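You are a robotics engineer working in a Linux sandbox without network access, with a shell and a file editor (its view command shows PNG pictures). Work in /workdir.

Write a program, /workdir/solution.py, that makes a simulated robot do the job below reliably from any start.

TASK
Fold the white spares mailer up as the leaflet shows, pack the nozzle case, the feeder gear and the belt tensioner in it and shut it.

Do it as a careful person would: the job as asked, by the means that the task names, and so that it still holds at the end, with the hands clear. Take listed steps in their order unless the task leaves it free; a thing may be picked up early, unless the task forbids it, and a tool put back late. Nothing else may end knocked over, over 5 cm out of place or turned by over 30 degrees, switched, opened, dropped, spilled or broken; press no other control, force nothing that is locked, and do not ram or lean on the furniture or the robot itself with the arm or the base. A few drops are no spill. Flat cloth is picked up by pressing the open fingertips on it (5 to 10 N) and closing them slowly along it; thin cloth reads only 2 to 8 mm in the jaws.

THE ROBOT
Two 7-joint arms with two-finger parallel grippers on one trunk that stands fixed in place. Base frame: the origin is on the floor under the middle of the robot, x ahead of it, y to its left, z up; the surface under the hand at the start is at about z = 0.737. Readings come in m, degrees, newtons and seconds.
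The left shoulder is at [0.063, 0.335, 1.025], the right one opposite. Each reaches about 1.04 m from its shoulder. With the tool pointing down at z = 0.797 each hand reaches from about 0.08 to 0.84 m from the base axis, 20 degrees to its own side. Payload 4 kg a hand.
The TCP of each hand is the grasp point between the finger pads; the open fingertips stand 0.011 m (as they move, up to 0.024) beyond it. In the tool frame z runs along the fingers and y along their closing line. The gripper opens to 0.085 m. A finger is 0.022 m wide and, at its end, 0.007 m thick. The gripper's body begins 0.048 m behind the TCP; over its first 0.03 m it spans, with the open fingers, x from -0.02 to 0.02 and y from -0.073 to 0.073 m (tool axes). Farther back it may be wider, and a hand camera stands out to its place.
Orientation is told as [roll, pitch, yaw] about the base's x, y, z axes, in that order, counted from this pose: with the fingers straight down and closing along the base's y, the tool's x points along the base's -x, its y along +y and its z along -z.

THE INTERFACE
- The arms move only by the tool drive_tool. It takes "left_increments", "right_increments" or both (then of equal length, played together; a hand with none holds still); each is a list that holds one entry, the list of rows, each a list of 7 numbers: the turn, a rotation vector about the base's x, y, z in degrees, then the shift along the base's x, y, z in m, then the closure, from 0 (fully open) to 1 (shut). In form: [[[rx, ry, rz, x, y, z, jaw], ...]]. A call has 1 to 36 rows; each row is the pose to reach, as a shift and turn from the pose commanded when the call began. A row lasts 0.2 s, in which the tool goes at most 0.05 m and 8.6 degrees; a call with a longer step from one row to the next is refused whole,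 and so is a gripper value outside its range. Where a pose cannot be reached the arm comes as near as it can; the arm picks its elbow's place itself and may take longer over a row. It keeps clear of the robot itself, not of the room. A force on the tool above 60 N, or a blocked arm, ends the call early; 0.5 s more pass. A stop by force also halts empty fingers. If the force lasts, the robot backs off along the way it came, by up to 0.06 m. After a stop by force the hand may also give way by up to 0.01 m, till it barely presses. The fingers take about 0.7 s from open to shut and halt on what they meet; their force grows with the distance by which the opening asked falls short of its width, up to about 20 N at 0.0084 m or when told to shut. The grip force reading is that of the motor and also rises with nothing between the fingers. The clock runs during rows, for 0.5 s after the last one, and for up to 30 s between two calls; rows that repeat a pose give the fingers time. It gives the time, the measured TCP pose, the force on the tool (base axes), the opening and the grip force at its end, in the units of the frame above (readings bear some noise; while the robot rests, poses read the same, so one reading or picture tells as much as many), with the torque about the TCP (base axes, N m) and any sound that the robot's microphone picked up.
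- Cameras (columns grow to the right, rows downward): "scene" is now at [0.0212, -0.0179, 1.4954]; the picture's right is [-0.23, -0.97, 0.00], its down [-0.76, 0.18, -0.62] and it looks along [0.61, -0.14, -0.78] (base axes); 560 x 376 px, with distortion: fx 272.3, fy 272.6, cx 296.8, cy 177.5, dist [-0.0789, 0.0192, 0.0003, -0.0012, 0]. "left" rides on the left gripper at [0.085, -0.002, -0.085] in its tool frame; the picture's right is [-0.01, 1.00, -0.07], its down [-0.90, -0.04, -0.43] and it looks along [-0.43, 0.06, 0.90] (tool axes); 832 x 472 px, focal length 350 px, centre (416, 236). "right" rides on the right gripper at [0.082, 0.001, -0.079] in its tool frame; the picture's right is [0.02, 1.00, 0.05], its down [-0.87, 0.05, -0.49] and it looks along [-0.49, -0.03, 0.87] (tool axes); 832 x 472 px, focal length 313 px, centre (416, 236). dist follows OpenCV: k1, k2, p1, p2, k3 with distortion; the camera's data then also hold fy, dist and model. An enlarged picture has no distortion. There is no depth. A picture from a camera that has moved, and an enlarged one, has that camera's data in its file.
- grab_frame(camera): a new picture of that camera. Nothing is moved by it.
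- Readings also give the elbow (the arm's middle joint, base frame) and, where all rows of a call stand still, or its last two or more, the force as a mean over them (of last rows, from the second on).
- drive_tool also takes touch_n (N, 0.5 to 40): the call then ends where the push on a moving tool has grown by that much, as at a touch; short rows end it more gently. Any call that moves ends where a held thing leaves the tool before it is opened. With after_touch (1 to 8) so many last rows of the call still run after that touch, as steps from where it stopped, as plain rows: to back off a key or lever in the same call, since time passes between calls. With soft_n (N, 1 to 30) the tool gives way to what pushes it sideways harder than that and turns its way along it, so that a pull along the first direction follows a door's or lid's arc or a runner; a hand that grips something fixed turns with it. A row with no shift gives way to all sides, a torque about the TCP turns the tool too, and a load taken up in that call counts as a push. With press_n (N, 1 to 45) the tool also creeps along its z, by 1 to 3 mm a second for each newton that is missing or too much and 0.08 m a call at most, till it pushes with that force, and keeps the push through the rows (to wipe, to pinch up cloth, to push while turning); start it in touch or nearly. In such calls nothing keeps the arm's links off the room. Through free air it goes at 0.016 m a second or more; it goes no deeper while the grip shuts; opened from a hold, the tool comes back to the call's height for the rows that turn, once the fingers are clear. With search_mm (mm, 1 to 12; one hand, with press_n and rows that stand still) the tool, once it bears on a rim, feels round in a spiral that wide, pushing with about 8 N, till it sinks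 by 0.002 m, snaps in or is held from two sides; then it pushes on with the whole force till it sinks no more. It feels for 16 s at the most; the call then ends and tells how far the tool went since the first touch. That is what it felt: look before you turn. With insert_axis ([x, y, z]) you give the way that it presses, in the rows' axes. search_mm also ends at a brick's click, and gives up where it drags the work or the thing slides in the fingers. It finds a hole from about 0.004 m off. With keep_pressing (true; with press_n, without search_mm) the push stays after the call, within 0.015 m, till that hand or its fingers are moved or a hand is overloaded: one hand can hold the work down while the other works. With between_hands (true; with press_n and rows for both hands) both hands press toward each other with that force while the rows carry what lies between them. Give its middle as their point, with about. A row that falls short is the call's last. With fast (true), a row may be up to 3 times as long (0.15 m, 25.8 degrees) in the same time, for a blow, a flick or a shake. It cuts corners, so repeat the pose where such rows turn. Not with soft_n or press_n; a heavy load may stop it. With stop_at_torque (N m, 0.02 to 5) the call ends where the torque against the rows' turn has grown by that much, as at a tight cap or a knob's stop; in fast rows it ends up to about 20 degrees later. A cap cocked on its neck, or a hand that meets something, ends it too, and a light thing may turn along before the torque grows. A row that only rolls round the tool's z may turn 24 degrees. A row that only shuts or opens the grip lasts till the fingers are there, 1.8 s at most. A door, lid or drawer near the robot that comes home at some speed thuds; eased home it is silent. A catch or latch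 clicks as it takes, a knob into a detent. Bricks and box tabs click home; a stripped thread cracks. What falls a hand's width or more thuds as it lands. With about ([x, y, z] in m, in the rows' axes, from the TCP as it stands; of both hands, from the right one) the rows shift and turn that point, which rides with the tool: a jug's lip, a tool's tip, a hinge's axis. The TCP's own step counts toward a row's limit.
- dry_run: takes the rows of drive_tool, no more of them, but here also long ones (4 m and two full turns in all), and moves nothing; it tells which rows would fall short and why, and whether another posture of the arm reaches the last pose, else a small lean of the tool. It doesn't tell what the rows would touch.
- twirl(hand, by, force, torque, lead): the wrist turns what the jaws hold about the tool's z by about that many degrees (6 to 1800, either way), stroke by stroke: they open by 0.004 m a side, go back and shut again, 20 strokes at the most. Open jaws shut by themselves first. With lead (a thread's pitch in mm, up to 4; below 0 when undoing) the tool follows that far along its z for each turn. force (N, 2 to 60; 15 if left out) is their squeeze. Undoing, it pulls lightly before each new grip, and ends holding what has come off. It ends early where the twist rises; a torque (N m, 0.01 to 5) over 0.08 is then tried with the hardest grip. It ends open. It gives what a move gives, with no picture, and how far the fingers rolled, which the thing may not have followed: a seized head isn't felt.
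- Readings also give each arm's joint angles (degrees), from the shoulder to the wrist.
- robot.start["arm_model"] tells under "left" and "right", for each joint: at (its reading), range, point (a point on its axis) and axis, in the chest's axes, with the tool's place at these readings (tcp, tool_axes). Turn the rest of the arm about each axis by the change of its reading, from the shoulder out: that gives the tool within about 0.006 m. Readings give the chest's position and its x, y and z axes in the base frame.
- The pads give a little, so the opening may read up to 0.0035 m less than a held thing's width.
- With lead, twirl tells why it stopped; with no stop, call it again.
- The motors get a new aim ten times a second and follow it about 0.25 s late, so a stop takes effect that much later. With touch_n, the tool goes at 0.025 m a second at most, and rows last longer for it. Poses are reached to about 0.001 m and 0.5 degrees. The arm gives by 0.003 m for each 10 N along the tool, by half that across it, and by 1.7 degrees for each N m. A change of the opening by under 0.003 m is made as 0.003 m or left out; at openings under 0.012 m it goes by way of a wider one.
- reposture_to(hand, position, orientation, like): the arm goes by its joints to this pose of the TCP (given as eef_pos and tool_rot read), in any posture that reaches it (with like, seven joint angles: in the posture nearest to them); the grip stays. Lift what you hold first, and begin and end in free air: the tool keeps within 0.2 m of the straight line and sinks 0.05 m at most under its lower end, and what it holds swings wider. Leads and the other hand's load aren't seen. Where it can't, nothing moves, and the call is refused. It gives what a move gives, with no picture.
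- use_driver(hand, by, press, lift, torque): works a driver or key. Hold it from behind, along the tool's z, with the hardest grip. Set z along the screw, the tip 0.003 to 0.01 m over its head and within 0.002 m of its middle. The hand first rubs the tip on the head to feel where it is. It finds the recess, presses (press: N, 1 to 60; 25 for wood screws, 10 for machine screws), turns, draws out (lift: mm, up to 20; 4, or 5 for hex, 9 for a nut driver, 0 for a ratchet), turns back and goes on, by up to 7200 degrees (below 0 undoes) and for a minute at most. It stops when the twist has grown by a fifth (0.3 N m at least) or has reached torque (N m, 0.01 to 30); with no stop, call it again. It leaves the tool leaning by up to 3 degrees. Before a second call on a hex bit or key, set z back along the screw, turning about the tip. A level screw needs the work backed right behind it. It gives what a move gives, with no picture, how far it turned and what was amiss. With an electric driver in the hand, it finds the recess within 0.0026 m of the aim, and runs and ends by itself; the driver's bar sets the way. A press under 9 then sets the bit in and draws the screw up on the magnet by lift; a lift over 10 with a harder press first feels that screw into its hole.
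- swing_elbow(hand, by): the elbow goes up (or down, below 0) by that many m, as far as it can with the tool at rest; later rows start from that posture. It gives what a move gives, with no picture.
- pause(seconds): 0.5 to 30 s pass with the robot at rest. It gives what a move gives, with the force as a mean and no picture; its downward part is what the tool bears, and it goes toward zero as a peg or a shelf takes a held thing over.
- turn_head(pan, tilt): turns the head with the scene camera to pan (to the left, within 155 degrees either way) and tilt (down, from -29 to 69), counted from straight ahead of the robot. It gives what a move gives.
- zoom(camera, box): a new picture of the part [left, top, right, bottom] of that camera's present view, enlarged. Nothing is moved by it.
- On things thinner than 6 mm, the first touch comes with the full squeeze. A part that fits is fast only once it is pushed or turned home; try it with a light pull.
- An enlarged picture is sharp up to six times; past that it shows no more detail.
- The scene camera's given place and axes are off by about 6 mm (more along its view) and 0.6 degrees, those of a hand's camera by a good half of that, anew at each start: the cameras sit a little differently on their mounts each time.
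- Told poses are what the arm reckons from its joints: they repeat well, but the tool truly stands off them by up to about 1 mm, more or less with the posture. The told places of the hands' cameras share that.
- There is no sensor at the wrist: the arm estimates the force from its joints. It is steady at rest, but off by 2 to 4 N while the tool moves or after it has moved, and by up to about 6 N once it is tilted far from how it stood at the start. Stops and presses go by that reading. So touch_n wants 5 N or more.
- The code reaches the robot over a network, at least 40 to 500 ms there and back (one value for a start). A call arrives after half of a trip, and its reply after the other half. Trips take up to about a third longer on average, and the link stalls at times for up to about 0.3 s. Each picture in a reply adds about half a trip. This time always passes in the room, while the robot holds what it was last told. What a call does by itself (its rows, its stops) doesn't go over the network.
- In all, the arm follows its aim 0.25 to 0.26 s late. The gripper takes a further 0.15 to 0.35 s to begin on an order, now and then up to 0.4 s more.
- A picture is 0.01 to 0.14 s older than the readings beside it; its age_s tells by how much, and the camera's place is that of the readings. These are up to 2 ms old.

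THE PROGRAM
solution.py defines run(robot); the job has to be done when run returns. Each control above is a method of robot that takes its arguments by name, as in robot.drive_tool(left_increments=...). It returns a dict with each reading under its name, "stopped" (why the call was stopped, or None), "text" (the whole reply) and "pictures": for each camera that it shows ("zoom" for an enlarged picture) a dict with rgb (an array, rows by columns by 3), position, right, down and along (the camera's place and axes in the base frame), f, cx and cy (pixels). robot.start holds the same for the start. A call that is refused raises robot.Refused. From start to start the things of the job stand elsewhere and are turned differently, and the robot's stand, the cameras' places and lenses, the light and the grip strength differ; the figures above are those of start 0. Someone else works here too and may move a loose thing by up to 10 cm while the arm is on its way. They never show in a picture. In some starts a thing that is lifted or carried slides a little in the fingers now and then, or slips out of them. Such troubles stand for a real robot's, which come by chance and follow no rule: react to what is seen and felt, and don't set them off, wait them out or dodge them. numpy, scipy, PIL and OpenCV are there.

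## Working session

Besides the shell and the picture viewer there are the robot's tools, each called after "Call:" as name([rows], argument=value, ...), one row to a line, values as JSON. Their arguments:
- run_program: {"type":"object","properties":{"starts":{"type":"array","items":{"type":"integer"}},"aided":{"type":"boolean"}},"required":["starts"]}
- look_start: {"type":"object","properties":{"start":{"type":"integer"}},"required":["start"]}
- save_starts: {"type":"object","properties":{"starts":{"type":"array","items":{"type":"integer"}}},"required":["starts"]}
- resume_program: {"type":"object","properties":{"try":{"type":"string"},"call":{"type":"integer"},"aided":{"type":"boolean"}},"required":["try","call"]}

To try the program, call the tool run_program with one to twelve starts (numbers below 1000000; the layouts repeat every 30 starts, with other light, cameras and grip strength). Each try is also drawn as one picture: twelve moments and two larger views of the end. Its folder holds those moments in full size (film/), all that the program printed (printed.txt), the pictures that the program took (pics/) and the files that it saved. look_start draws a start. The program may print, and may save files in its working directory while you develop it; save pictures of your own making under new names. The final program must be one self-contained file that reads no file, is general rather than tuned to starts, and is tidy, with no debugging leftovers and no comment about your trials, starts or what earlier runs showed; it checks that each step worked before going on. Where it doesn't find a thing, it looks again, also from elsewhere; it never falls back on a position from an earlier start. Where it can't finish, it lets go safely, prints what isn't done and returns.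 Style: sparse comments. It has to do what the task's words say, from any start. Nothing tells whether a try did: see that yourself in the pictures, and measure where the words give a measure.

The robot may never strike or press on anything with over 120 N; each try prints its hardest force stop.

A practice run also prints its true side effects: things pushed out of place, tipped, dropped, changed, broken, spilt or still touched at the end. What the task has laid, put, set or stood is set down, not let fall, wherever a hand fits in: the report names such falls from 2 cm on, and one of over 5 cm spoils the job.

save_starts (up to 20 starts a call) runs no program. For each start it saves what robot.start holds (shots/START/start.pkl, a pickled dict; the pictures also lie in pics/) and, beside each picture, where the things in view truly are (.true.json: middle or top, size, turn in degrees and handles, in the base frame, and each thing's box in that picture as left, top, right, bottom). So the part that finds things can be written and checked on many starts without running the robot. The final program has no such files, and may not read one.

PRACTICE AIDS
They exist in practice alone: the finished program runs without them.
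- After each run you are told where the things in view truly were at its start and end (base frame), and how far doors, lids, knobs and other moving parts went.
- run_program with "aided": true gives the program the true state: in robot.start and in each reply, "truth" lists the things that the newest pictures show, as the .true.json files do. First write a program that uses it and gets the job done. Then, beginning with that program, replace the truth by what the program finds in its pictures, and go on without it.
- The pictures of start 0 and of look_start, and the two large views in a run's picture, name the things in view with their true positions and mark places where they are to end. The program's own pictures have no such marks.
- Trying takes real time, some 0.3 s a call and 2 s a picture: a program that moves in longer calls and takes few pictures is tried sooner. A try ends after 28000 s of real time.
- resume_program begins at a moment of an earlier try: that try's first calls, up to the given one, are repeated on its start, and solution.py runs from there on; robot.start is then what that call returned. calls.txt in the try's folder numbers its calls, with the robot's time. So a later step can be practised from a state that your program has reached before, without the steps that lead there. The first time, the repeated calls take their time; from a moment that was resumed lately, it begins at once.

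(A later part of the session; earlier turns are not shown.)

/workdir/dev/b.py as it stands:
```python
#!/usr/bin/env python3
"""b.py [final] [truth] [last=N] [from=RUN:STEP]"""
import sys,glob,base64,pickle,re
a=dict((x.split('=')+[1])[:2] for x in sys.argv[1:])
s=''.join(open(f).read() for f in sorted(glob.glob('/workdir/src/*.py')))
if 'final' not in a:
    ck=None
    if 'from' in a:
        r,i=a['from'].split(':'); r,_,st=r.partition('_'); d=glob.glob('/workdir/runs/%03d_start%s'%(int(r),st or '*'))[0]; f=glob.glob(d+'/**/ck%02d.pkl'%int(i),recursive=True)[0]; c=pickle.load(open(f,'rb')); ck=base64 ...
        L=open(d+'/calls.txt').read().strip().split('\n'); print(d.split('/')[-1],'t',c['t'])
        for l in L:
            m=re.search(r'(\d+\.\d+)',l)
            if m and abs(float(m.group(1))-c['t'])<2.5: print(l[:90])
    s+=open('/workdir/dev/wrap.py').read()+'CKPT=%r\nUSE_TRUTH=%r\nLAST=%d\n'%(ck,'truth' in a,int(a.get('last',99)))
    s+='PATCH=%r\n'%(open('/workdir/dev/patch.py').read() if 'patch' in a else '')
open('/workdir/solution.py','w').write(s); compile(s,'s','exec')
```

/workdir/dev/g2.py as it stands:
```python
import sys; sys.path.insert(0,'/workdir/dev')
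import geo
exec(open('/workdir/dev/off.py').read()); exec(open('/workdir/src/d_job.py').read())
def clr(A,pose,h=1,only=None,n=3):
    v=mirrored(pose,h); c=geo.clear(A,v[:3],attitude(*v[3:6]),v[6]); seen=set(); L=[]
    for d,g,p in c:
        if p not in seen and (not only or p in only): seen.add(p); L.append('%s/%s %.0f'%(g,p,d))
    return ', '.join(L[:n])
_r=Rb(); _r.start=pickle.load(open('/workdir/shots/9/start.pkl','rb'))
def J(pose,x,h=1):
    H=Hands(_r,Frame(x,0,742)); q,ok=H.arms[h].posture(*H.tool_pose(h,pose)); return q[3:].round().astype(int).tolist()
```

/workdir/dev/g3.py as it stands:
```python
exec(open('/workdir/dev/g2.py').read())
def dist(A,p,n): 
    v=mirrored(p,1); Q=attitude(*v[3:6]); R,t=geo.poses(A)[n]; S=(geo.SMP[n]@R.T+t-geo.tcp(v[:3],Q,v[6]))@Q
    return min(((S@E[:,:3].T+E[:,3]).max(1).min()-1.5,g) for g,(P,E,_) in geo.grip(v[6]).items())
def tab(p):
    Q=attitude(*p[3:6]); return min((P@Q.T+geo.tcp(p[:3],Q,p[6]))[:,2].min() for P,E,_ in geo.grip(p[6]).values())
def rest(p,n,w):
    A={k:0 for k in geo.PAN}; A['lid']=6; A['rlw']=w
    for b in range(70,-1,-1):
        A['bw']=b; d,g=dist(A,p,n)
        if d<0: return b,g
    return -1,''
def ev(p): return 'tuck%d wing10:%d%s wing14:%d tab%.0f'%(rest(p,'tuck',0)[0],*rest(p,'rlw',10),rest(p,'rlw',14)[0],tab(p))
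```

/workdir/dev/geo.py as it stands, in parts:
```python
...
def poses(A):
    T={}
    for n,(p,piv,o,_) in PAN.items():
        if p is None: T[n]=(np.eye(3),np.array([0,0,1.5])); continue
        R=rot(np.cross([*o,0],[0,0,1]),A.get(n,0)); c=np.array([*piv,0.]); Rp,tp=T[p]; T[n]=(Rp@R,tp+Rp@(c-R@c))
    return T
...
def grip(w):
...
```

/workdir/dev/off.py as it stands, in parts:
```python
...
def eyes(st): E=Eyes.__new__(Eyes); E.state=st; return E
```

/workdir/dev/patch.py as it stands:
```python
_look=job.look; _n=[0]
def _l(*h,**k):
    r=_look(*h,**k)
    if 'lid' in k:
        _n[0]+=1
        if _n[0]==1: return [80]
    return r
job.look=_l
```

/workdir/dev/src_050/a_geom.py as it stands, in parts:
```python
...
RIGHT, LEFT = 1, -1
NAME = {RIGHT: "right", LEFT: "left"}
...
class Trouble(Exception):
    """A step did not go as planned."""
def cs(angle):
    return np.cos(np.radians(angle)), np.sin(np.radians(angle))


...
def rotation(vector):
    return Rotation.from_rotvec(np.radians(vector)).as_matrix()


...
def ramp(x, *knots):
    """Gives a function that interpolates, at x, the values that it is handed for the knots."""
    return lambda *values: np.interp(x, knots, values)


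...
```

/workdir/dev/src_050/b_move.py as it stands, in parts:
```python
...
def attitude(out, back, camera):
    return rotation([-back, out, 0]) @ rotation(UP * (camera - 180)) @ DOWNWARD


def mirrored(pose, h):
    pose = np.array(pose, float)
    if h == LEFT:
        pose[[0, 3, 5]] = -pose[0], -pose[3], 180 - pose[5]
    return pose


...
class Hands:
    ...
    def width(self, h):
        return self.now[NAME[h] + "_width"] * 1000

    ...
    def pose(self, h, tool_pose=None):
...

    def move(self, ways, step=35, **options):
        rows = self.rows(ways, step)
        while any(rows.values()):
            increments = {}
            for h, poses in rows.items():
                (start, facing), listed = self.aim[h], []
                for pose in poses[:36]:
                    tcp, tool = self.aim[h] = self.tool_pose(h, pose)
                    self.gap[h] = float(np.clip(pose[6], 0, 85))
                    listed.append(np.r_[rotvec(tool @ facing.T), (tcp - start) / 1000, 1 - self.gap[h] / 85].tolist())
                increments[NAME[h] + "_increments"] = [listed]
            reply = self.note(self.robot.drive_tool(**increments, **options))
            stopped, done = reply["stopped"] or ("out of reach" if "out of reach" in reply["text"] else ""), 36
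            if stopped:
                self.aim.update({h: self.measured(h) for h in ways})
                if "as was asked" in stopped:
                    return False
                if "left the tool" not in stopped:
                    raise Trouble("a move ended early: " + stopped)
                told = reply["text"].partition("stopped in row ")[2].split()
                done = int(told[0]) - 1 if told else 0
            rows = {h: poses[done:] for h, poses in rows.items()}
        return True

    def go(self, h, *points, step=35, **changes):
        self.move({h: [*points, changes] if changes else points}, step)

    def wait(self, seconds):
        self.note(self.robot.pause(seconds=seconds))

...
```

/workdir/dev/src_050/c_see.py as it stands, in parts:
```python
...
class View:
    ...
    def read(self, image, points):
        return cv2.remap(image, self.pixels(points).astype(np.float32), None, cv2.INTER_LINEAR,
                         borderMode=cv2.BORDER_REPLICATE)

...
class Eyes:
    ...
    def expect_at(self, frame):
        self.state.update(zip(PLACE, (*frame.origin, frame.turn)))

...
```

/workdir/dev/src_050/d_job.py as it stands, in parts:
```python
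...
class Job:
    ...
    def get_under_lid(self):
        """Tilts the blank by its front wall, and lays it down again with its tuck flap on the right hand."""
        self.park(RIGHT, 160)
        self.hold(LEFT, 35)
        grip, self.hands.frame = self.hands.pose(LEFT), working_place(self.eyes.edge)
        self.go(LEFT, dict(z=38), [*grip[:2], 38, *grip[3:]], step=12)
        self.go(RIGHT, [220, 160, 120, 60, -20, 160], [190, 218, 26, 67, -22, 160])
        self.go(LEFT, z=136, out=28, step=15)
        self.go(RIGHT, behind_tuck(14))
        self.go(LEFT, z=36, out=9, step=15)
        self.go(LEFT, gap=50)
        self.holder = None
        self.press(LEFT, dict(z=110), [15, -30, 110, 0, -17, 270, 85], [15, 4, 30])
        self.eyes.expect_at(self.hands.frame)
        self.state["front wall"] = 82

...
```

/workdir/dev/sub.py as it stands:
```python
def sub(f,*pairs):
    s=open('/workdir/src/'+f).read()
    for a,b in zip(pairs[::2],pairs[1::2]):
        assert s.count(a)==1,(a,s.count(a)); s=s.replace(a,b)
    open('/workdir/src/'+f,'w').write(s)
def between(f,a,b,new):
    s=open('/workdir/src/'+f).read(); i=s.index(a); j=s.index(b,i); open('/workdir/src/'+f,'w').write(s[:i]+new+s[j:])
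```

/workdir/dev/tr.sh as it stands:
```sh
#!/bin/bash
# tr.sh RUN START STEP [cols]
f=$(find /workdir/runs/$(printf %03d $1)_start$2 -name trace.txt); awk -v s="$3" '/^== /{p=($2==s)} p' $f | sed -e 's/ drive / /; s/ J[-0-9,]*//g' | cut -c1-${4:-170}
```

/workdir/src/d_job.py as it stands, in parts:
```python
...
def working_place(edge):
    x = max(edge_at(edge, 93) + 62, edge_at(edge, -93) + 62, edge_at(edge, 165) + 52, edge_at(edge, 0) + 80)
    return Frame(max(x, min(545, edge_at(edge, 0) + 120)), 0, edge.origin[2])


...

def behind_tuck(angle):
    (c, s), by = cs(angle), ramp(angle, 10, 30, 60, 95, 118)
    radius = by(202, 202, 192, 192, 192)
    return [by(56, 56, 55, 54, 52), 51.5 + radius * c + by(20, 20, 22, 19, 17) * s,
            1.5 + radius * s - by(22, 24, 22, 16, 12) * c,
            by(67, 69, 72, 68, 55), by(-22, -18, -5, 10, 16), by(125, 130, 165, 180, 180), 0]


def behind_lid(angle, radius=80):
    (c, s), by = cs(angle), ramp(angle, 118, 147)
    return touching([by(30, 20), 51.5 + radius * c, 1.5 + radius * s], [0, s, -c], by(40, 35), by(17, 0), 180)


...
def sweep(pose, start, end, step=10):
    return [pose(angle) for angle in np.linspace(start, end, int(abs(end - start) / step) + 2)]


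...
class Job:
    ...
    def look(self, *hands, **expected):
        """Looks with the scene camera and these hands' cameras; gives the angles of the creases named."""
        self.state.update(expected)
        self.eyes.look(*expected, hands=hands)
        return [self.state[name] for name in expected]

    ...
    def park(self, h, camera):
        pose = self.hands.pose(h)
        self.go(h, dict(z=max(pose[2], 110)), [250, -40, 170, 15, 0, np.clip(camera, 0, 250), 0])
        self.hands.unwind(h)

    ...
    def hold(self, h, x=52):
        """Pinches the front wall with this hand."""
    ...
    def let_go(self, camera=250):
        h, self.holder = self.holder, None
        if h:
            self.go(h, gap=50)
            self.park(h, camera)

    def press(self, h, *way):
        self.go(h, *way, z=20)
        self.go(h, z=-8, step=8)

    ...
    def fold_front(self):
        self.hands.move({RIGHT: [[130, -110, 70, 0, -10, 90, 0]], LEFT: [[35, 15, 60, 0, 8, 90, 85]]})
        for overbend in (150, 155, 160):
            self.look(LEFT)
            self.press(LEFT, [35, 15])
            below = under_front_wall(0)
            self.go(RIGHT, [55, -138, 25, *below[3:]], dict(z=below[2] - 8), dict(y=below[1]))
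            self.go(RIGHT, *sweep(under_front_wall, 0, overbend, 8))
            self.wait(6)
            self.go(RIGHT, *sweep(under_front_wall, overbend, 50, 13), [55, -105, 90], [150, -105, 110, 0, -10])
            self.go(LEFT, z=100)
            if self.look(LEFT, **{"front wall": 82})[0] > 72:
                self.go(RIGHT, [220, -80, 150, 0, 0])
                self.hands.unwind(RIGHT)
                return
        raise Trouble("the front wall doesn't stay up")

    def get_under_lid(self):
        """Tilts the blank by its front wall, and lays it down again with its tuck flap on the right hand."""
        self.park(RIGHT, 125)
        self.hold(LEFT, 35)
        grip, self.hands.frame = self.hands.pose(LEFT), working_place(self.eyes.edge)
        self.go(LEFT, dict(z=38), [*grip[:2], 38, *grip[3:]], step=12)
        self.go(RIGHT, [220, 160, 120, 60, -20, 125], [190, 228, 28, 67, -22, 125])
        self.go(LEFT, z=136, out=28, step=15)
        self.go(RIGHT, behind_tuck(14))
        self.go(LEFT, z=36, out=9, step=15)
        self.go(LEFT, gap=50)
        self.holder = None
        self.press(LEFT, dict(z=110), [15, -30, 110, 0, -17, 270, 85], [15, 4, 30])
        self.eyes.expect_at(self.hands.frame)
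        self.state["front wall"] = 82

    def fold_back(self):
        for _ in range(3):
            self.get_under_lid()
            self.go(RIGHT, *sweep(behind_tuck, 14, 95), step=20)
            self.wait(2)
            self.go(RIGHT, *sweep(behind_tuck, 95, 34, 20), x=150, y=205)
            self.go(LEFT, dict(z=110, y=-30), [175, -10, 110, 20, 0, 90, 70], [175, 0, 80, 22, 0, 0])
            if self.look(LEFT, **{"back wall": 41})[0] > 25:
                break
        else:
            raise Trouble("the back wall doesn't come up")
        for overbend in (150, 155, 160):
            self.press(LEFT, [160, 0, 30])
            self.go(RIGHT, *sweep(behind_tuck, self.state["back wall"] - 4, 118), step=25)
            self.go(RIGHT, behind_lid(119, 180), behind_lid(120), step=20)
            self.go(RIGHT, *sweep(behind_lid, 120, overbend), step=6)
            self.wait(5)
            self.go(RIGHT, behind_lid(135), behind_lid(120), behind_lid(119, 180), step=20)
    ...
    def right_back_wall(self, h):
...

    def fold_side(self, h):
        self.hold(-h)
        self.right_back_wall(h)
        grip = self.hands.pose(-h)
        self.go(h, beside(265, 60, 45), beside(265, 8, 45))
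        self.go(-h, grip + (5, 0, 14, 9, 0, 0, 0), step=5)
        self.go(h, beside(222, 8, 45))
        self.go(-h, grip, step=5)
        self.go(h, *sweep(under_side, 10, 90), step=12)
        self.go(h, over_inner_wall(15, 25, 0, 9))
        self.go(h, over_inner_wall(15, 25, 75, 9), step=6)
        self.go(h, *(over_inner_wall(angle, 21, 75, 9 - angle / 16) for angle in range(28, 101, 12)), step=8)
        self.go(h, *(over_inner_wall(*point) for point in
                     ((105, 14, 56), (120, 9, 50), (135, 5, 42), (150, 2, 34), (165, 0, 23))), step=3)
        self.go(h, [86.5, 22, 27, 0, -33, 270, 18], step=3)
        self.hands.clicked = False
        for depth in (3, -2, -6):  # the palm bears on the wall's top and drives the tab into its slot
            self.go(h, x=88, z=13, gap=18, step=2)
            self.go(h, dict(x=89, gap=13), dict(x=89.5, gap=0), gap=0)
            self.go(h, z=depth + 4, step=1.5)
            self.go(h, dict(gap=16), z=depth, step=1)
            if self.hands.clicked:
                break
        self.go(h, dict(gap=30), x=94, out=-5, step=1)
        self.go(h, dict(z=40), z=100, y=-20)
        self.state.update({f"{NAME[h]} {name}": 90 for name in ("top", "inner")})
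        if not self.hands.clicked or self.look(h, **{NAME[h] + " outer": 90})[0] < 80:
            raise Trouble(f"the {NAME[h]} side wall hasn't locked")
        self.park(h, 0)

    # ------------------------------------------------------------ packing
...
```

View /workdir/runs/051_start59/film.png

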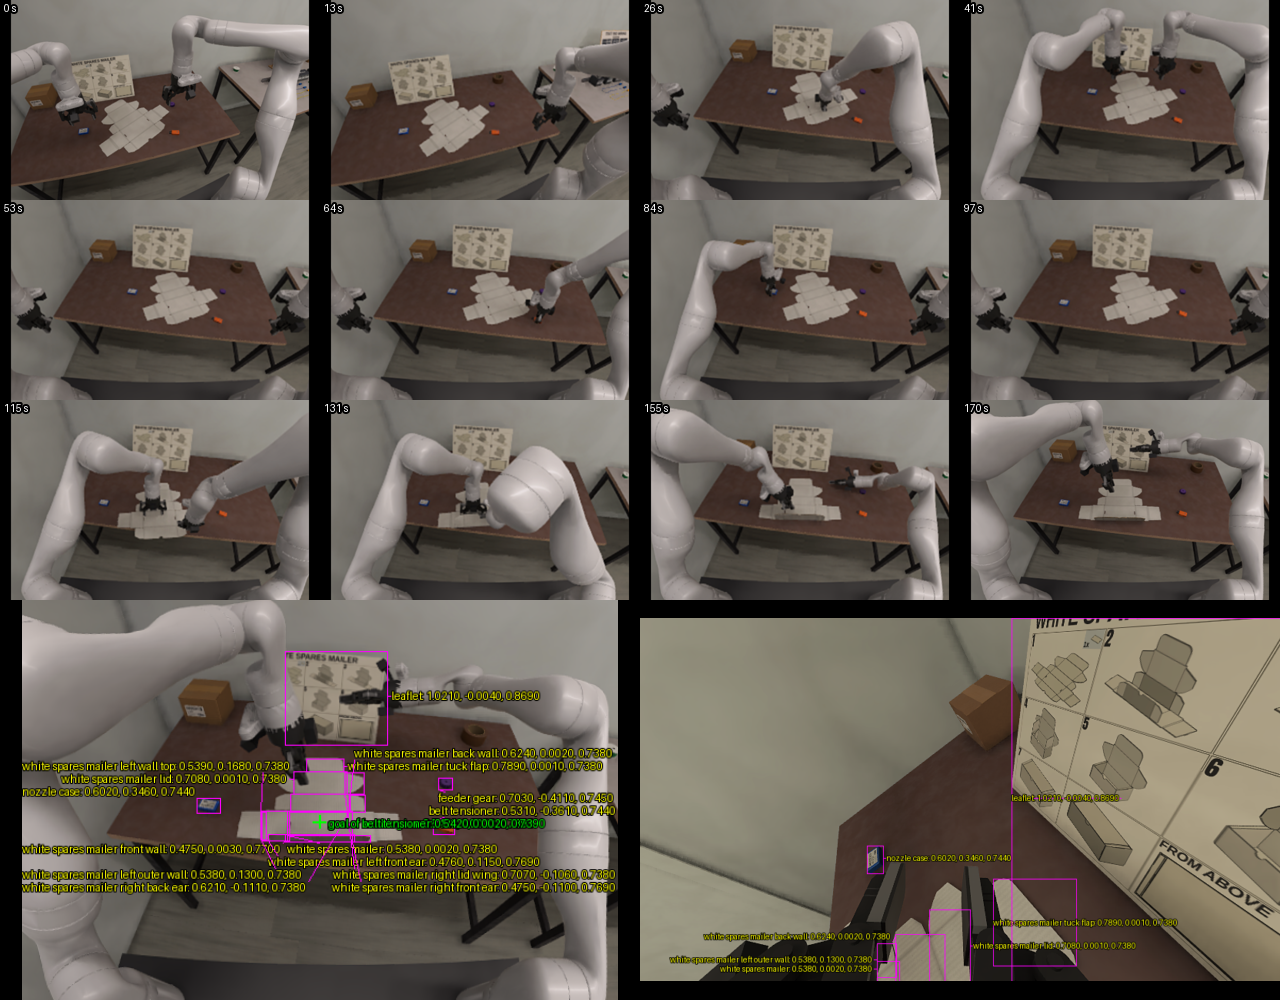

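```bash
cd /workdir && for s in 95 62; do dev/tr.sh 51 $s 4 | sed -n 8,32p | cut -c1-190; echo; done; echo OLD; dev/tr.sh 50 65 4 | sed -n 8,22p | cut -c1-190;  dev/tr.sh 50 73 4 | sed -n 8,22p | cut -c1-190
```

```text
  look t185 #11 ok 187/15 err 0.7,-0.4,0.4
t186 get_under_lid:1073 L 34,-52,38 w3 F-2,0,-2 | 0,0,4 y0 t1 
t189 get_under_lid:1074 R 190,228,28 w0 F0,-1,0 | 0,0,4 y0 t2  fw=88
t192 get_under_lid:1075 L 34,-52,135 w3 F0,-1,1 | 14,-3,101 y0 t27  fw=72
t194 get_under_lid:1076 R 57,252,29 w0 F2,-0,-0 | 1,-1,98 y1 t10  bw=3 fw=81 l=2 rw=27
t196 get_under_lid:1077 L 34,-52,36 w3 F-1,-0,4 | -2,-2,17 y0 t16  fw=106
t197 get_under_lid:1078 L 34,-52,35 w50 F0,0,1 | -3,-2,17 y0 t16  fw=85 rw=24
t205 get_under_lid:1080 L 17,-33,109 w81 F-0,-0,2 | -10,-14,7 y1 t6  fw=82 rw=20
t208 get_under_lid:1080 L 15,3,18 w85 F-2,0,2 | -10,-14,7 y1 t6 
t209 get_under_lid:1080 L 15,4,5 w86 F-6,-5,26 | -10,-14,2 y1 t0  bw=8 l=6
t214 fold_back:1087 R 54,54,194 w0 F1,1,2 L 15,4,5 w86 F-5,-5,27 | -10,-14,2 y1 t0  bw=83 l=9 t=3
t217 pause fold_back:1088 L 15,4,5 w86 F-5,-5,26 | -10,-14,2 y1 t0 
t220 fold_back:1089 R 150,205,95 w0 F0,-2,2 L 15,4,5 w86 F-5,-5,27 | -10,-14,2 y1 t0  bw=40 l=1
t228 fold_back:1090 L 175,-6,94 w72 F-1,-2,2 | -10,-15,2 y1 t0  t=1
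t230 fold_back:1090 L 175,-1,79 w72 F-2,-0,1 | -10,-15,2 y1 t0 
t231 pause view:577 | -10,-15,2 y1 t0 
  look t231 #12 ok 338/44 err 0.3,-0.3,-0.3 bw=41(40) rw=0(20)
t233 fold_back:1096 L 160,-1,19 w72 F-1,-0,1 | -0,-0,2 y0 t0 
t235 fold_back:1096 L 160,0,5 w73 F-3,-7,30 | -0,-0,2 y0 t0 
t240 fold_back:1097 R 52,-23,177 w0 F1,-0,2 L 160,0,6 w73 F-3,-7,30 | -0,-0,2 y0 t0  bw=112 l=7
t242 fold_back:1098 R 29,20,76 w0 F1,1,2 L 160,0,5 w74 F-4,-7,31 | -0,-0,2 y0 t0  bw=118 l=3
t244 fold_back:1099 R 23,-7,56 w0 F4,6,9 L 160,0,5 w74 F-3,-6,31 | -0,-1,2 y-1 t0  bw=141 lbe=-6 l=8 rbe=-6
t250 pause fold_back:1100 L 159,0,5 w74 F-3,-6,31 | -0,-1,2 y-1 t0  bw=144 fw=78 lbe=-17 l=5 rbe=-17 rw=16
t252 fold_back:1101 R 30,-26,164 w0 F-1,1,0 L 159,0,5 w74 F-3,-6,31 | -0,-1,2 y-1 t0  bw=117 lbe=-5 l=2
t256 fold_back:1102 R 189,152,167 w0 F1,-1,1 L 160,0,6 w73 F-2,-6,30 | -0,-1,2 y-1 t0  bw=82 rbe=-5

  look t184 #11 ok 179/15 err 1.7,-1.1,-0.1
t186 get_under_lid:1073 L 35,-53,37 w3 F-2,-1,-2 | -2,-2,4 y0 t1 
t190 get_under_lid:1074 R 190,228,28 w0 F-1,-0,0 | -2,-2,4 y0 t2  fw=88
t192 get_under_lid:1075 L 35,-53,136 w3 F-2,-1,-0 | 12,-5,103 y0 t27  fw=72
t194 get_under_lid:1076 R 58,253,29 w0 F0,2,0 | -1,-5,89 y2 t19  bw=4 l=7 rw=50
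t196 get_under_lid:1077 L 34,-52,36 w3 F-2,-1,-0 | -3,-2,11 y1 t9  fw=99 l=2 rw=52
t197 get_under_lid:1078 L 35,-52,35 w50 F-1,1,-2 | -13,-10,14 y1 t9  bw=2 fw=86 rw=33
t205 get_under_lid:1080 L 18,-33,110 w80 F-0,0,-1 | -15,-13,2 y3 t0  bw=-0 fw=83 l=0 rw=26
t207 get_under_lid:1080 L 15,4,19 w84 F-2,-1,-2 | -15,-13,2 y3 t0 
t209 get_under_lid:1080 L 15,5,7 w86 F-9,-4,22 | -15,-13,2 y3 t0 
t214 fold_back:1087 R 54,53,194 w0 F1,1,-0 L 15,5,6 w86 F-8,-4,22 | -15,-13,2 y3 t0 
t216 pause fold_back:1088 L 15,5,6 w86 F-8,-4,22 | -15,-13,2 y3 t0 
t221 fold_back:1089 R 150,205,93 w0 F-0,0,0 L 15,5,6 w86 F-8,-4,22 | -15,-13,2 y3 t0 
t229 fold_back:1090 L 175,-5,95 w69 F-3,-0,-2 | -15,-14,2 y3 t0 
t231 fold_back:1090 L 175,-0,80 w69 F-2,1,-4 | -15,-14,2 y3 t0 
t232 pause view:577 | -15,-14,2 y3 t0 
  look t232 #12 BAD 159/153 err 2.4,-17.5,-0.2 bw=87(-0) rw=-0(26)
t235 pause view:577 | -15,-14,2 y3 t0 
t236 pause view:577 | -15,-14,2 y3 t0 
  look t236 #13 ok 467/64 err 0.7,-0.9,-0.5 bw=0(-0) rw=0(26)
t240 get_under_lid:1070 R 250,-40,169 w0 F-0,2,-0 | -1,-1,2 y0 t0 
t242 hold:1029 L 46,-57,111 w56 F-1,0,-2 | -1,-1,2 y0 t0 
t243 pause view:577 | -1,-1,2 y0 t0 
  look t243 #14 ok 263/31 err 0.6,-1.1,-0.5
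t245 hold:1031 L 36,-52,33 w56 F-1,0,-2 | -1,-1,2 y0 t0 

OLD
  look t187 #10 ok 194/11 err -0.2,-0.6,0.1
t188 get_under_lid:1057 L 33,-52,37 w3 F1,1,-3 | 0,0,4 y0 t1 
t191 get_under_lid:1058 R 190,218,27 w0 F-0,-4,1 | 0,0,4 y0 t2  fw=88
t194 get_under_lid:1059 L 33,-52,136 w3 F2,0,-2 | 14,-2,102 y0 t27  fw=72
t195 get_under_lid:1060 R 55,242,26 w0 F1,-4,1 | 13,-2,102 y0 t27 
t198 get_under_lid:1061 L 33,-52,35 w3 F0,0,-2 | -0,-1,17 y0 t15  bw=2 fw=105 rw=3
t199 get_under_lid:1062 L 33,-52,35 w50 F2,-1,-3 | -0,-1,17 y0 t16  fw=84
t207 get_under_lid:1064 L 17,-33,109 w82 F0,1,-2 | -0,-1,17 y0 t16  fw=82
t210 get_under_lid:1064 L 15,4,19 w85 F2,0,-1 | -0,-1,16 y0 t16 
t211 get_under_lid:1064 L 14,7,6 w86 F-6,-2,20 | 0,2,2 y0 t0  bw=25 l=6 rw=14
t216 fold_back:1071 R 54,53,195 w0 F2,-1,-0 L 14,7,6 w86 F-6,-2,20 | 0,2,2 y0 t0  bw=88 l=9 rw=-1 t=2
t219 pause fold_back:1072 L 14,7,6 w86 F-6,-2,20 | 0,2,2 y0 t0 
t222 fold_back:1073 R 150,205,89 w0 F0,-4,-0 L 14,7,6 w86 F-6,-2,20 | 0,2,2 y0 t0  bw=40 l=1
t230 fold_back:1074 L 175,-5,95 w72 F2,-0,0 | 0,0,2 y0 t0 
t232 fold_back:1074 L 175,-1,79 w72 F-1,1,-2 | 0,0,2 y0 t0 
  look t183 #11 ok 187/14 err 0.3,-0.0,-0.3
t184 get_under_lid:1057 L 34,-51,37 w3 F-1,1,1 | 0,0,4 y0 t2 
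t187 get_under_lid:1058 R 190,218,26 w0 F-1,2,-3 | 0,0,4 y0 t2  fw=88
t189 get_under_lid:1059 L 34,-51,137 w3 F-0,-0,1 | 14,-3,103 y0 t27  fw=72
t192 get_under_lid:1060 R 58,242,26 w0 F-1,1,-2 | 14,-3,103 y0 t26 
t194 get_under_lid:1061 L 34,-50,36 w3 F1,2,1 | -0,-1,19 y0 t15  fw=106 rw=3
t195 get_under_lid:1062 L 34,-52,36 w50 F-0,1,0 | -0,-1,18 y0 t16  bw=2 fw=84
t203 get_under_lid:1064 L 16,-32,110 w81 F0,1,-0 | -0,-2,18 y0 t16  fw=82
t206 get_under_lid:1064 L 14,4,20 w85 F-0,-0,0 | -1,-1,17 y0 t16 
t207 get_under_lid:1064 L 15,7,6 w85 F-4,-2,22 | -1,2,2 y0 t0  bw=24 l=6 rw=18
t213 fold_back:1071 R 54,54,193 w0 F-0,4,-0 L 15,7,6 w85 F-4,-1,22 | -1,2,2 y0 t0  bw=88 l=9 rw=11 t=2
t215 pause fold_back:1072 L 15,7,6 w85 F-4,-1,22 | -1,2,2 y0 t0 
t218 fold_back:1073 R 151,205,89 w0 F-1,1,-3 L 15,7,6 w85 F-4,-1,22 | -1,2,2 y0 t0  bw=41 l=1
t226 fold_back:1074 L 175,-5,95 w71 F1,0,0 | -1,0,2 y0 t0 
t228 fold_back:1074 L 175,0,80 w71 F-1,3,-1 | -1,0,2 y0 t0 
```

```bash
cd /workdir && cat > /tmp/e.py <<'E'
exec(open('dev/sub.py').read())
old=open('dev/src_050/d_job.py').read()
i=old.index('def behind_tuck(angle):'); j=old.index('def behind_lid')
between('d_job.py','def behind_tuck(angle):','def behind_lid',old[i:j])
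sub('d_job.py','self.park(RIGHT, 125)','self.park(RIGHT, 160)','[220, 160, 120, 60, -20, 125], [190, 228, 28, 67, -22, 125]','[220, 160, 120, 60, -20, 160], [190, 218, 26, 67, -22, 160]')
E
python3 /tmp/e.py
cat > /tmp/t.py <<'E'
exec(open('/workdir/dev/g3.py').read())
def need(p):
    b,g=rest(p,'tuck',0)
    A={k:0 for k in geo.PAN}; A['lid']=6; A['bw']=b
    for w in range(60,-12,-2):
        A['rlw']=w; d,gg=dist(A,p,'rlw')
        if d<0: return b,w+2,gg
    return b,-12,''
for a in (14,20,25,30,35,40,50,60):
    p=behind_tuck(a); print(a,need(p),'tab%.0f'%tab(p))
for a in (14,22,30):
  for cam in (160,175,190,205):
    for out in (0,6,12):
      p=behind_tuck(a); p[5]=cam; p[3]+=out; print(a,cam,out,need(p),'tab%.0f'%tab(p),J(p,608),J(p,530))
E
python3 /tmp/t.py; grep -h "get_under_lid:.* L .*F.*,[12][0-9] \|get_under_lid:.* L .*F.*,3[0-9] " runs/0{47,49,50}*/trace.txt runs/0{47,49,50}*/*/trace.txt 2>/dev/null | grep -o "rw=[-0-9]*" | sort | uniq -c
```

```text
14 (14, 62, 'link-') tab10
20 (21, 62, 'link-') tab28
25 (26, 58, 'link-') tab44
30 (31, 50, 'link-') tab58
35 (36, 42, 'link-') tab74
40 (41, -12, '') tab88
50 (50, -12, '') tab114
60 (59, -12, '') tab135
14 160 0 (14, 62, 'link-') tab10 [29, -50, 61, 108] [60, -56, 47, 126]
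14 160 6 (13, 62, 'link-') tab-2 [20, -53, 67, 107] [56, -58, 54, 128]
14 160 12 (11, 52, 'link-') tab-14 [2, -57, 77, 100] [51, -59, 60, 128]
14 175 0 (12, 62, 'foll-') tab8 [29, -50, 60, 123] [60, -55, 47, 141]
14 175 6 (11, 62, 'foll-') tab-4 [20, -53, 67, 122] [56, -57, 53, 143]
14 175 12 (10, 62, 'foll-') tab-15 [2, -57, 77, 115] [51, -59, 60, 143]
14 190 0 (11, 62, 'foll-') tab8 [29, -50, 60, 138] [60, -54, 47, 156]
14 190 6 (10, 32, 'body') tab-4 [20, -53, 67, 137] [56, -57, 53, 158]
14 190 12 (9, 26, 'body') tab-16 [2, -57, 77, 130] [51, -59, 60, 158]
14 205 0 (13, 30, 'body') tab5 [29, -49, 60, 153] [60, -54, 47, 170]
14 205 6 (12, 22, 'body') tab-4 [20, -53, 67, 152] [56, -56, 53, 172]
14 205 12 (10, 18, 'body') tab-13 [2, -57, 77, 145] [51, -58, 59, 173]
22 160 0 (23, 60, 'link-') tab35 [30, -50, 62, 105] [61, -56, 49, 123]
22 160 6 (21, 54, 'link-') tab22 [23, -53, 68, 106] [57, -58, 55, 125]
22 160 12 (20, 48, 'link-') tab10 [9, -57, 76, 102] [53, -59, 61, 126]
22 175 0 (21, 62, 'link-') tab33 [30, -50, 62, 120] [61, -55, 49, 138]
22 175 6 (20, 56, 'link-') tab21 [23, -53, 68, 121] [57, -57, 55, 140]
22 175 12 (19, 44, 'link-') tab10 [9, -57, 76, 117] [53, -59, 61, 141]
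22 190 0 (19, 62, 'foll-') tab33 [30, -49, 62, 135] [61, -54, 49, 153]
22 190 6 (18, 62, 'foll-') tab21 [23, -53, 68, 136] [57, -57, 55, 155]
22 190 12 (17, 62, 'foll-') tab9 [9, -57, 76, 132] [53, -59, 60, 156]
22 205 0 (20, 32, 'body') tab31 [30, -49, 62, 150] [61, -54, 49, 167]
22 205 6 (19, 26, 'body') tab22 [23, -53, 68, 151] [57, -56, 54, 170]
22 205 12 (18, 20, 'body') tab12 [9, -57, 76, 147] [53, -58, 60, 171]
30 160 0 (31, 50, 'link-') tab58 [33, -50, 63, 104] [63, -56, 51, 121]
30 160 6 (29, 50, 'link-') tab46 [27, -53, 68, 105] [60, -58, 56, 123]
30 160 12 (28, 46, 'link-') tab34 [19, -56, 74, 104] [56, -60, 62, 125]
30 175 0 (30, 52, 'link-') tab57 [33, -50, 63, 119] [63, -55, 51, 136]
30 175 6 (29, 46, 'link-') tab46 [27, -53, 68, 120] [60, -58, 56, 138]
30 175 12 (28, 40, 'link-') tab34 [19, -56, 74, 119] [56, -60, 61, 140]
30 190 0 (28, 50, 'link-') tab57 [33, -49, 63, 134] [63, -55, 51, 150]
30 190 6 (27, 46, 'link-') tab44 [27, -53, 68, 135] [60, -57, 56, 153]
30 190 12 (26, 40, 'link-') tab33 [19, -56, 74, 134] [56, -59, 61, 155]
30 205 0 (27, 34, 'body') tab56 [33, -49, 63, 149] [63, -54, 50, 165]
30 205 6 (26, 32, 'body') tab47 [27, -53, 68, 150] [60, -57, 56, 168]
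30 205 12 (25, 26, 'body') tab35 [19, -56, 74, 149] [56, -59, 61, 170]
      2 rw=13
     16 rw=14
      5 rw=15
      2 rw=16
      2 rw=18
     27 rw=3
```

```bash
cd /workdir && cat > /tmp/t.py <<'E'
exec(open('/workdir/dev/g3.py').read())
def prof(p):
    b,g=rest(p,'tuck',0)
    A={k:0 for k in geo.PAN}; A['lid']=6; A['bw']=b; o=[]
    for w in (-20,-10,0,10,20,30,45,60):
        A['rlw']=w; d,gg=dist(A,p,'rlw'); o.append('%d%s'%(d,gg[0]))
    return b,' '.join(o)
for a in (14,20,25,30,35,40,50,60):
    p=behind_tuck(a); print(a,np.round(p).astype(int).tolist(),prof(p),'wingrest',rest(p,'rlw',0),rest(p,'rlw',10))
for dr in (5,10,15,20):
  for a in (14,25,35):
    p=behind_tuck(a); c,s=cs(a); p[1]+=dr*c; p[2]+=dr*s; print(dr,a,prof(p),'wingrest',rest(p,'rlw',0),rest(p,'rlw',10),J(p,608))
print(geo.PAN['rlw'],geo.PAN['tuck'])
E
python3 /tmp/t.py
```

```text
14 [56, 243, 26, 67, -21, 160, 0] (14, '-11l -13l -14l -17l -16l -13l -5l -2l') wingrest (34, 'link-') (30, 'link-')
20 [56, 239, 46, 68, -20, 160, 0] (21, '-9l -10l -12l -14l -16l -14l -5l 0l') wingrest (42, 'link-') (38, 'link-')
25 [56, 234, 61, 68, -19, 160, 0] (26, '-6l -7l -9l -10l -12l -14l -6l 2l') wingrest (45, 'link-') (41, 'link-')
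30 [56, 228, 77, 69, -18, 160, 0] (31, '-3l -4l -5l -6l -7l -8l -2l 5l') wingrest (47, 'link-') (44, 'link-')
35 [56, 220, 92, 70, -16, 161, 0] (36, '0l 0l 0l -1l -2l -2l 2l 8l') wingrest (50, 'link-') (47, 'link-')
40 [56, 212, 107, 70, -14, 162, 0] (41, '3l 3l 3l 3l 3l 3l 6l 10l') wingrest (-1, '') (-1, '')
50 [55, 191, 134, 71, -9, 163, 0] (50, '9f 9f 9f 10f 10l 10l 11f 11f') wingrest (-1, '') (-1, '')
60 [55, 167, 157, 72, -5, 165, 0] (59, '14f 14f 14f 14f 14f 14f 14f 14f') wingrest (-1, '') (-1, '')
5 14 (14, '-8l -11l -12l -15l -17l -13l -4l -1l') wingrest (34, 'link-') (29, 'link-') [26, -50, 62, 106]
5 25 (26, '-3l -4l -5l -7l -9l -10l -3l 5l') wingrest (42, 'link-') (39, 'link-') [29, -50, 63, 103]
5 35 (36, '4l 3l 2l 1l 1l 0l 5l 11l') wingrest (48, 'link-') (45, 'link-') [31, -49, 66, 101]
10 14 (14, '-5l -8l -10l -12l -15l -12l -5l 0l') wingrest (33, 'link-') (29, 'link-') [22, -50, 63, 104]
10 25 (25, '0l 0l -1l -2l -4l -7l 0l 7l') wingrest (40, 'link-') (37, 'link-') [26, -49, 65, 102]
10 35 (35, '7l 6l 6l 5l 5l 5l 7l 13l') wingrest (-1, '') (-1, '') [29, -49, 67, 100]
15 14 (14, '-3l -5l -7l -9l -13l -11l -4l 2l') wingrest (32, 'link-') (28, 'link-') [18, -49, 65, 102]
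15 25 (25, '3l 3l 1l 0l -1l -4l 2l 10l') wingrest (37, 'link-') (34, 'link-') [23, -49, 66, 100]
15 35 (36, '9l 10l 9l 9l 8l 8l 11l 16l') wingrest (-1, '') (-1, '') [26, -49, 68, 98]
20 14 (14, '0l -2l -5l -7l -10l -7l -2l 3l') wingrest (29, 'link-') (26, 'link-') [13, -49, 67, 100]
20 25 (25, '6l 6l 4l 3l 1l 0l 5l 13l') wingrest (34, 'link-') (32, 'link-') [19, -49, 67, 98]
20 35 (35, '14l 14f 13l 13l 12l 12l 13l 19l') wingrest (-1, '') (-1, '') [24, -48, 69, 97]
('lid', (82.3, 0), (1, 0), [(82.3, 123), (110, 137), (130, 157), (141, 178), (141, 191.5), (82.3, 212.5)]) ('lid', (0, 219), (0, 1), [(-77, 219), (77, 219), (77, 260), (71, 275), (55, 281.5), (-55, 281.5), (-71, 275), (-77, 260)])
```

```bash
cd /workdir && cat >> dev/g3.py <<'E'
def distT(p,n,tilt,bw,w=0):
    A={k:0 for k in geo.PAN}; A['bw']=bw; A['lid']=min(bw,6); A['rlw']=w
    v=mirrored(p,1); Q=attitude(*v[3:6]); R,t=geo.poses(A)[n]; o=np.array([0,-53,0]); W=(geo.SMP[n]@R.T+t-o)@rotation([tilt,0,0]).T+o
    S=(W-geo.tcp(v[:3],Q,v[6]))@Q
    return min(((S@E[:,:3].T+E[:,3]).max(1).min()-1.5,g) for g,(P,E,_) in geo.grip(v[6]).items())
E
cat > /tmp/t.py <<'E'
exec(open('/workdir/dev/g3.py').read())
def ev2(p):
    b,g=rest(p,'tuck',0); t=next(t for t in np.arange(35,0,-.5) if distT(p,'tuck',t,0)[0]<0)
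    up=min(distT(p,'rlw',u,0)[0] for u in np.arange(t,t+12,2))
    return 'bw%d%s wing %.0f%s | tilt %.1f wing %.0f%s above %.0f | J%s'%(b,g,*distT(p,'rlw',0,b),t,*distT(p,'rlw',t,0),up,J(p,608))
for a in (26,30,34):
  for dr in (10,16):
    for cam in (160,145,130):
      p=behind_tuck(a); c,s=cs(a); p[1]+=dr*c; p[2]+=dr*s; p[5]=cam; print(a,dr,cam,np.round(p[1:3]),ev2(p))
E
python3 /tmp/t.py
```

```text
26 10 160 [242.  69.] bw26foll- wing -1link- | tilt 19.5 wing -10link- above -16 | J[27, -49, 65, 102]
26 10 145 [242.  69.] bw27foll- wing 3link- | tilt 20.5 wing -6link- above -12 | J[27, -49, 65, 87]
26 10 130 [242.  69.] bw27foll- wing 9foll- | tilt 20.5 wing -1link- above -5 | J[26, -50, 65, 72]
26 16 160 [247.  71.] bw26foll- wing 3link- | tilt 19.5 wing -6link- above -13 | J[23, -49, 66, 100]
26 16 145 [247.  71.] bw27foll- wing 8foll- | tilt 20.0 wing -1link- above -8 | J[23, -49, 66, 85]
26 16 130 [247.  71.] bw27foll- wing 9box | tilt 20.5 wing 4link- above -1 | J[23, -49, 66, 70]
30 10 160 [236.  82.] bw30foll- wing 2link- | tilt 22.0 wing -8link- above -15 | J[29, -49, 65, 101]
30 10 145 [236.  82.] bw31foll- wing 7link- | tilt 23.0 wing -5link- above -10 | J[29, -50, 65, 86]
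30 10 130 [236.  82.] bw31foll- wing 12box | tilt 23.0 wing 1link- above -4 | J[29, -50, 65, 71]
30 16 160 [242.  85.] bw31foll- wing 5link- | tilt 22.5 wing -5link- above -12 | J[26, -49, 66, 100]
30 16 145 [242.  85.] bw31foll- wing 10foll- | tilt 23.0 wing -0link- above -7 | J[26, -49, 66, 85]
30 16 130 [242.  85.] bw31foll- wing 11box | tilt 23.0 wing 6foll- above 1 | J[26, -49, 66, 70]
34 10 160 [230.  95.] bw34foll- wing 6link- | tilt 25.0 wing -6link- above -12 | J[29, -49, 67, 99]
34 10 145 [230.  95.] bw35foll- wing 9foll- | tilt 25.5 wing -3link- above -7 | J[29, -49, 67, 84]
34 10 130 [230.  95.] bw34foll- wing 15box | tilt 26.0 wing 2foll- above -0 | J[29, -49, 67, 69]
34 16 160 [235.  98.] bw34foll- wing 10link- | tilt 25.5 wing -3link- above -9 | J[26, -49, 68, 98]
34 16 145 [235.  98.] bw35foll- wing 14foll- | tilt 26.0 wing 2link- above -3 | J[26, -49, 68, 83]
34 16 130 [235.  98.] bw34foll- wing 15box | tilt 26.0 wing 7link- above 5 | J[26, -49, 68, 68]
```

```bash
cd /workdir && sed -n '/^class Eyes/,$p' src/c_see.py; dev/tr.sh 51 95 7 | cut -c1-170 | head -16
```

```text
class Eyes:
    """Keeps the state: the mailer's place, its creases' angles and the cameras' corrections."""

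    def __init__(self, robot, hands):
        self.robot, self.hands = robot, hands
        self.fixes = {(camera, i): spread * (1 if camera == "scene" else 0.6)
                      for camera in CAMERAS for i, spread in enumerate(CAMERA_SPREADS)}
        self.state = dict.fromkeys([*PANELS, *self.fixes], 0.0)
        self.expect_at(hands.frame)
        self.room, self.edge, self.whites = None, None, {}

    def mailer(self):
        return Frame(*(self.state[key] for key in PLACE))

    def expect_at(self, frame):
        self.state.update(zip(PLACE, (*frame.origin, frame.turn)))

    def view(self, camera):
        if camera != "scene":
            self.hands.wait(0.5)
        view = View(camera, self.robot.grab_frame(camera=camera)["pictures"][camera], self.hands.bodies(), self.state)
        if camera == "scene":
            self.room = view
        return view

    def close_up(self, points):
        pixels, size = self.room.pixels(points), self.room.whiteness.shape[::-1]
        box = np.clip([pixels.min(0) - 10, pixels.max(0) + 10], 0, size).astype(int).ravel().tolist()
        picture = self.robot.zoom(camera="scene", box=box)["pictures"]["zoom"]
        return View("scene", picture, self.hands.bodies(), self.state)

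    def whole_mailer(self):
        return self.close_up(np.vstack([Shape(self.state).marks, self.mailer().to_base([0, 50, 170])]))

    def find_blank(self, radius):
        search(self.state, self.view("scene"), np.arange(-180, 180, 6), radius)
        fit(self.state, [self.room], dict(x=20, y=20, turn=5), (16, 8, 5))
        found, missed = agreement(self.state, [self.room], 8)
        return found > max(missed, 60)

    def calibrate(self, views):
        """Corrects the cameras' places from several views of the flat blank."""
        for reaches in ((24, 16, 12), (8, 6, 4, 3, 2, 2)):
            fit(self.state, views, {"x": 30, "y": 30, "turn": 5, **self.fixes}, reaches, dict.fromkeys(self.fixes, 0))
        if any(found < 2 * missed for found, missed in (agreement(self.state, [view]) for view in views)):
            self.state.update(dict.fromkeys(self.fixes, 0.0))
            return False
        self.hands.offset = {h: np.array([self.state[NAME[h], 6], self.state[NAME[h], 7], 0]) for h in NAME}
        self.whites = {view.camera: card_colour(self.state, view) for view in views}
        self.edge = find_table_edge(self.state, views)
        return True

    def follow(self, views, doubtful):
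        state = self.state
        doubtful = [name for name in PANELS if name in doubtful or 20 < state[name] < 65]
        loose = ("front wall", "back wall", *doubtful)
        square = {name: 90 * round(state[name] / 90) for name in PANELS
                  if abs(wrap(4 * state[name])) < 32 and (name not in loose or abs(state[name]) < 8)}
        spreads = dict(x=6, y=6, turn=3, **{name: 2 if name in square else 5 for name in PANELS if name != "floor"})
        fit(state, views, spreads, (10, 6), square)
        for name in doubtful:
            scores = {angle: np.dot(agreement({**state, name: angle}, views, 3.5), (1, -2)) - abs(angle - state[name]) / 6
                      for angle in [state[name], *range(0, 118, 3)]}
            state[name] = max(scores, key=scores.get)
        fit(state, views, spreads, (6, 4, 3, 2, 2), square)
        found, missed = agreement(state, views)
        return found > max(1.3 * missed, 20)

    def look(self, *doubtful, hands=()):
        """Brings the state up to date; the creases named, and half-folded ones, may stand at any angle."""
        expected, near = dict(self.state), [self.view(NAME[h]) for h in hands]
        if not self.follow([self.whole_mailer(), *near], doubtful):
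            self.state.update(expected)
            search(self.state, self.view("scene"), self.state["turn"] + np.arange(-40, 41, 4), 130)
            near = [self.view(NAME[h]) for h in NAME]
            if not self.follow([self.whole_mailer(), *near], doubtful):
                self.state.update(expected)
                raise Trouble("the mailer doesn't look as it should")
        self.hands.frame = self.mailer()

    def spare(self, name, view):
        return find_spare(name, self.state, view, self.whites[view.camera], self.edge)
== 7 lock the left side wall
t380 right_back_wall:1125 L 56,164,158 w0 F1,-5,1 | -0,-1,2 y0 t0 
t384 right_back_wall:1126 L 54,17,190 w0 F-1,-0,-1 | -0,-2,5 y0 t3  bw=93 fw=93 l=12
t385 pause right_back_wall:1127 | -1,-1,5 y0 t3 
t388 right_back_wall:1128 L 55,131,178 w0 F1,-3,-2 | -0,-1,2 y0 t0  bw=82 fw=90 l=1
t393 right_back_wall:1129 L 200,0,120 w0 F-3,-3,-0 | -0,-1,2 y0 t0 
  look t393 #22 ok 172/13 err 0.8,0.4,-0.5 bw=82(81) rw=0(58)
t395 fold_side:1136 L 265,-8,8 w0 F-1,-1,1 | 0,-1,2 y1 t0  bw=81
t396 fold_side:1137 R 55,-52,48 w3 F1,-1,1 | 0,-1,22 y1 t9  fw=87 ro=6
t397 fold_side:1138 L 222,-8,8 w0 F-2,-1,0 | 0,-1,21 y1 t9 
t398 fold_side:1139 R 51,-52,34 w3 F1,-1,2 | 1,0,2 y-0 t0  fw=90 li=5 lo=9 lt=5 ro=1
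t402 fold_side:1140 L 102,-8,122 w0 F-2,-3,1 | 0,0,2 y-0 t0  li=6 lo=82 lt=7
t404 fold_side:1141 L 89,-8,125 w0 F-4,-2,2 | 1,0,2 y-0 t0  lfe=89 lo=89
t406 fold_side:1142 L 123,-8,109 w75 F-2,-3,1 | 0,0,2 y-0 t0 
t409 fold_side:1143 L 77,-8,57 w75 F-1,-2,5 | 0,-1,2 y-0 t0  li=25 lt=69
t413 fold_side:1144 L 84,-8,28 w23 F1,-0,4 | 0,0,2 y1 t0  li=96
```

```bash
cd /workdir && cat > /tmp/e.py <<'E'
exec(open('dev/sub.py').read())
between('d_job.py','def behind_tuck(angle):','def behind_lid','''def behind_tuck(angle):
    (c, s), by = cs(angle), ramp(angle, 28, 60, 95, 118)
    radius = by(207, 192, 192, 192)
    return [by(56, 55, 54, 52), 51.5 + radius * c + by(20, 22, 19, 17) * s, 1.5 + radius * s - by(24, 22, 16, 12) * c,
            by(69, 72, 68, 55), by(-18, -5, 10, 16), by(132, 165, 180, 180), 0]


''')
between('d_job.py','    def get_under_lid','        for overbend in (150, 155, 160):\n            self.press(LEFT, [160','''    def get_under_lid(self):
        """Tilts the blank by its front wall and lays its tuck flap on the right hand; fails if it slips."""
        self.park(RIGHT, 160)
        self.hold(LEFT, 35)
        grip, self.hands.frame = self.hands.pose(LEFT), working_place(self.eyes.edge)
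        self.go(LEFT, dict(z=38), [*grip[:2], 38, *grip[3:]], step=12)
        self.eyes.expect_at(self.hands.frame)
        self.go(RIGHT, [220, 160, 120, 60, -20, 160], [190, 218, 26, 67, -22, 160])
        ways = ({LEFT: [dict(z=136, out=28)]}, {RIGHT: [[56, 246]]}, {LEFT: [dict(z=36, out=9)], RIGHT: [behind_tuck(26)]})
        held = all(self.hands.move(way, step=15, holding=LEFT) for way in ways)
        self.go(LEFT, gap=50)
        self.go(LEFT, z=110)
        self.holder, self.state["front wall"] = None, 82
        return held

    def break_back_crease(self):
        for _ in range(4):
            if self.get_under_lid():
                self.press(LEFT, [15, -30, 110, 0, -17, 270, 85], [15, 4, 34])
                self.go(RIGHT, *sweep(behind_tuck, 26, 95), step=20)
                self.wait(2)
                self.go(RIGHT, *sweep(behind_tuck, 95, 34, 20), x=150, y=212)
                self.state["back wall"] = 41
            else:
                self.go(RIGHT, x=190, y=225, step=15)
            self.go(LEFT, dict(z=110, y=-30), [175, -10, 110, 20, 0, 90, 70], [175, 0, 80, 22, 0, 0])
            if self.look(LEFT, **{"back wall": self.state["back wall"]})[0] > 25:
                return
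        raise Trouble("the back wall doesn't come up")

    def fold_back(self):
        self.break_back_crease()
''')
sub('b_move.py','''    def move(self, ways, step=35, **options):
''','''    def move(self, ways, step=35, holding=None, **options):
        """Gives False where a touch ends the move, or where the holding hand turns out empty."""
''','''            rows = {h: poses[done:] for h, poses in rows.items()}
''','''            if holding and self.width(holding) < 1:
                return False
            rows = {h: poses[done:] for h, poses in rows.items()}
''')
sub('d_job.py','''    def fold_side(self, h):
        self.hold(-h)
        self.right_back_wall(h)
        grip =''','''    def roll_side(self, h):
        """Raises the outer wall, curls the inner wall over the ears, and gives whether its tab clicked home."""
        grip =''','''        self.state.update({f"{NAME[h]} {name}": 90 for name in ("top", "inner")})
        if not self.hands.clicked or self.look(h, **{NAME[h] + " outer": 90})[0] < 80:
            raise Trouble(f"the {NAME[h]} side wall hasn't locked")
        self.park(h, 0)
''','''        return self.hands.clicked

    def fold_side(self, h):
        outer, top, inner = (f"{NAME[h]} {name}" for name in ("outer", "top", "inner"))
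        for _ in range(3):
            self.hold(-h)
            self.right_back_wall(h)
            locked = self.roll_side(h)
            self.state[top] = self.state[inner] = 90 * locked
            angle, = self.look(h, **{outer: 90 * locked})
            self.park(h, 0)
            if locked and angle > 80:
                return
            if angle > 20:
                break
            self.let_go(0)
        raise Trouble(f"the {NAME[h]} side wall hasn't locked")
''')
E
python3 /tmp/e.py; python3 dev/b.py from=51_73:4 last=5
```

```text
051_start73 t 169.2
81 166.9 s pause
82 167.1 s grab_frame
83 167.4 s zoom
84 169.2 s drive_tool
85 171.5 s drive_tool
```

```bash
cd /workdir && python3 dev/b.py last=5
```

```text
(no output)
```

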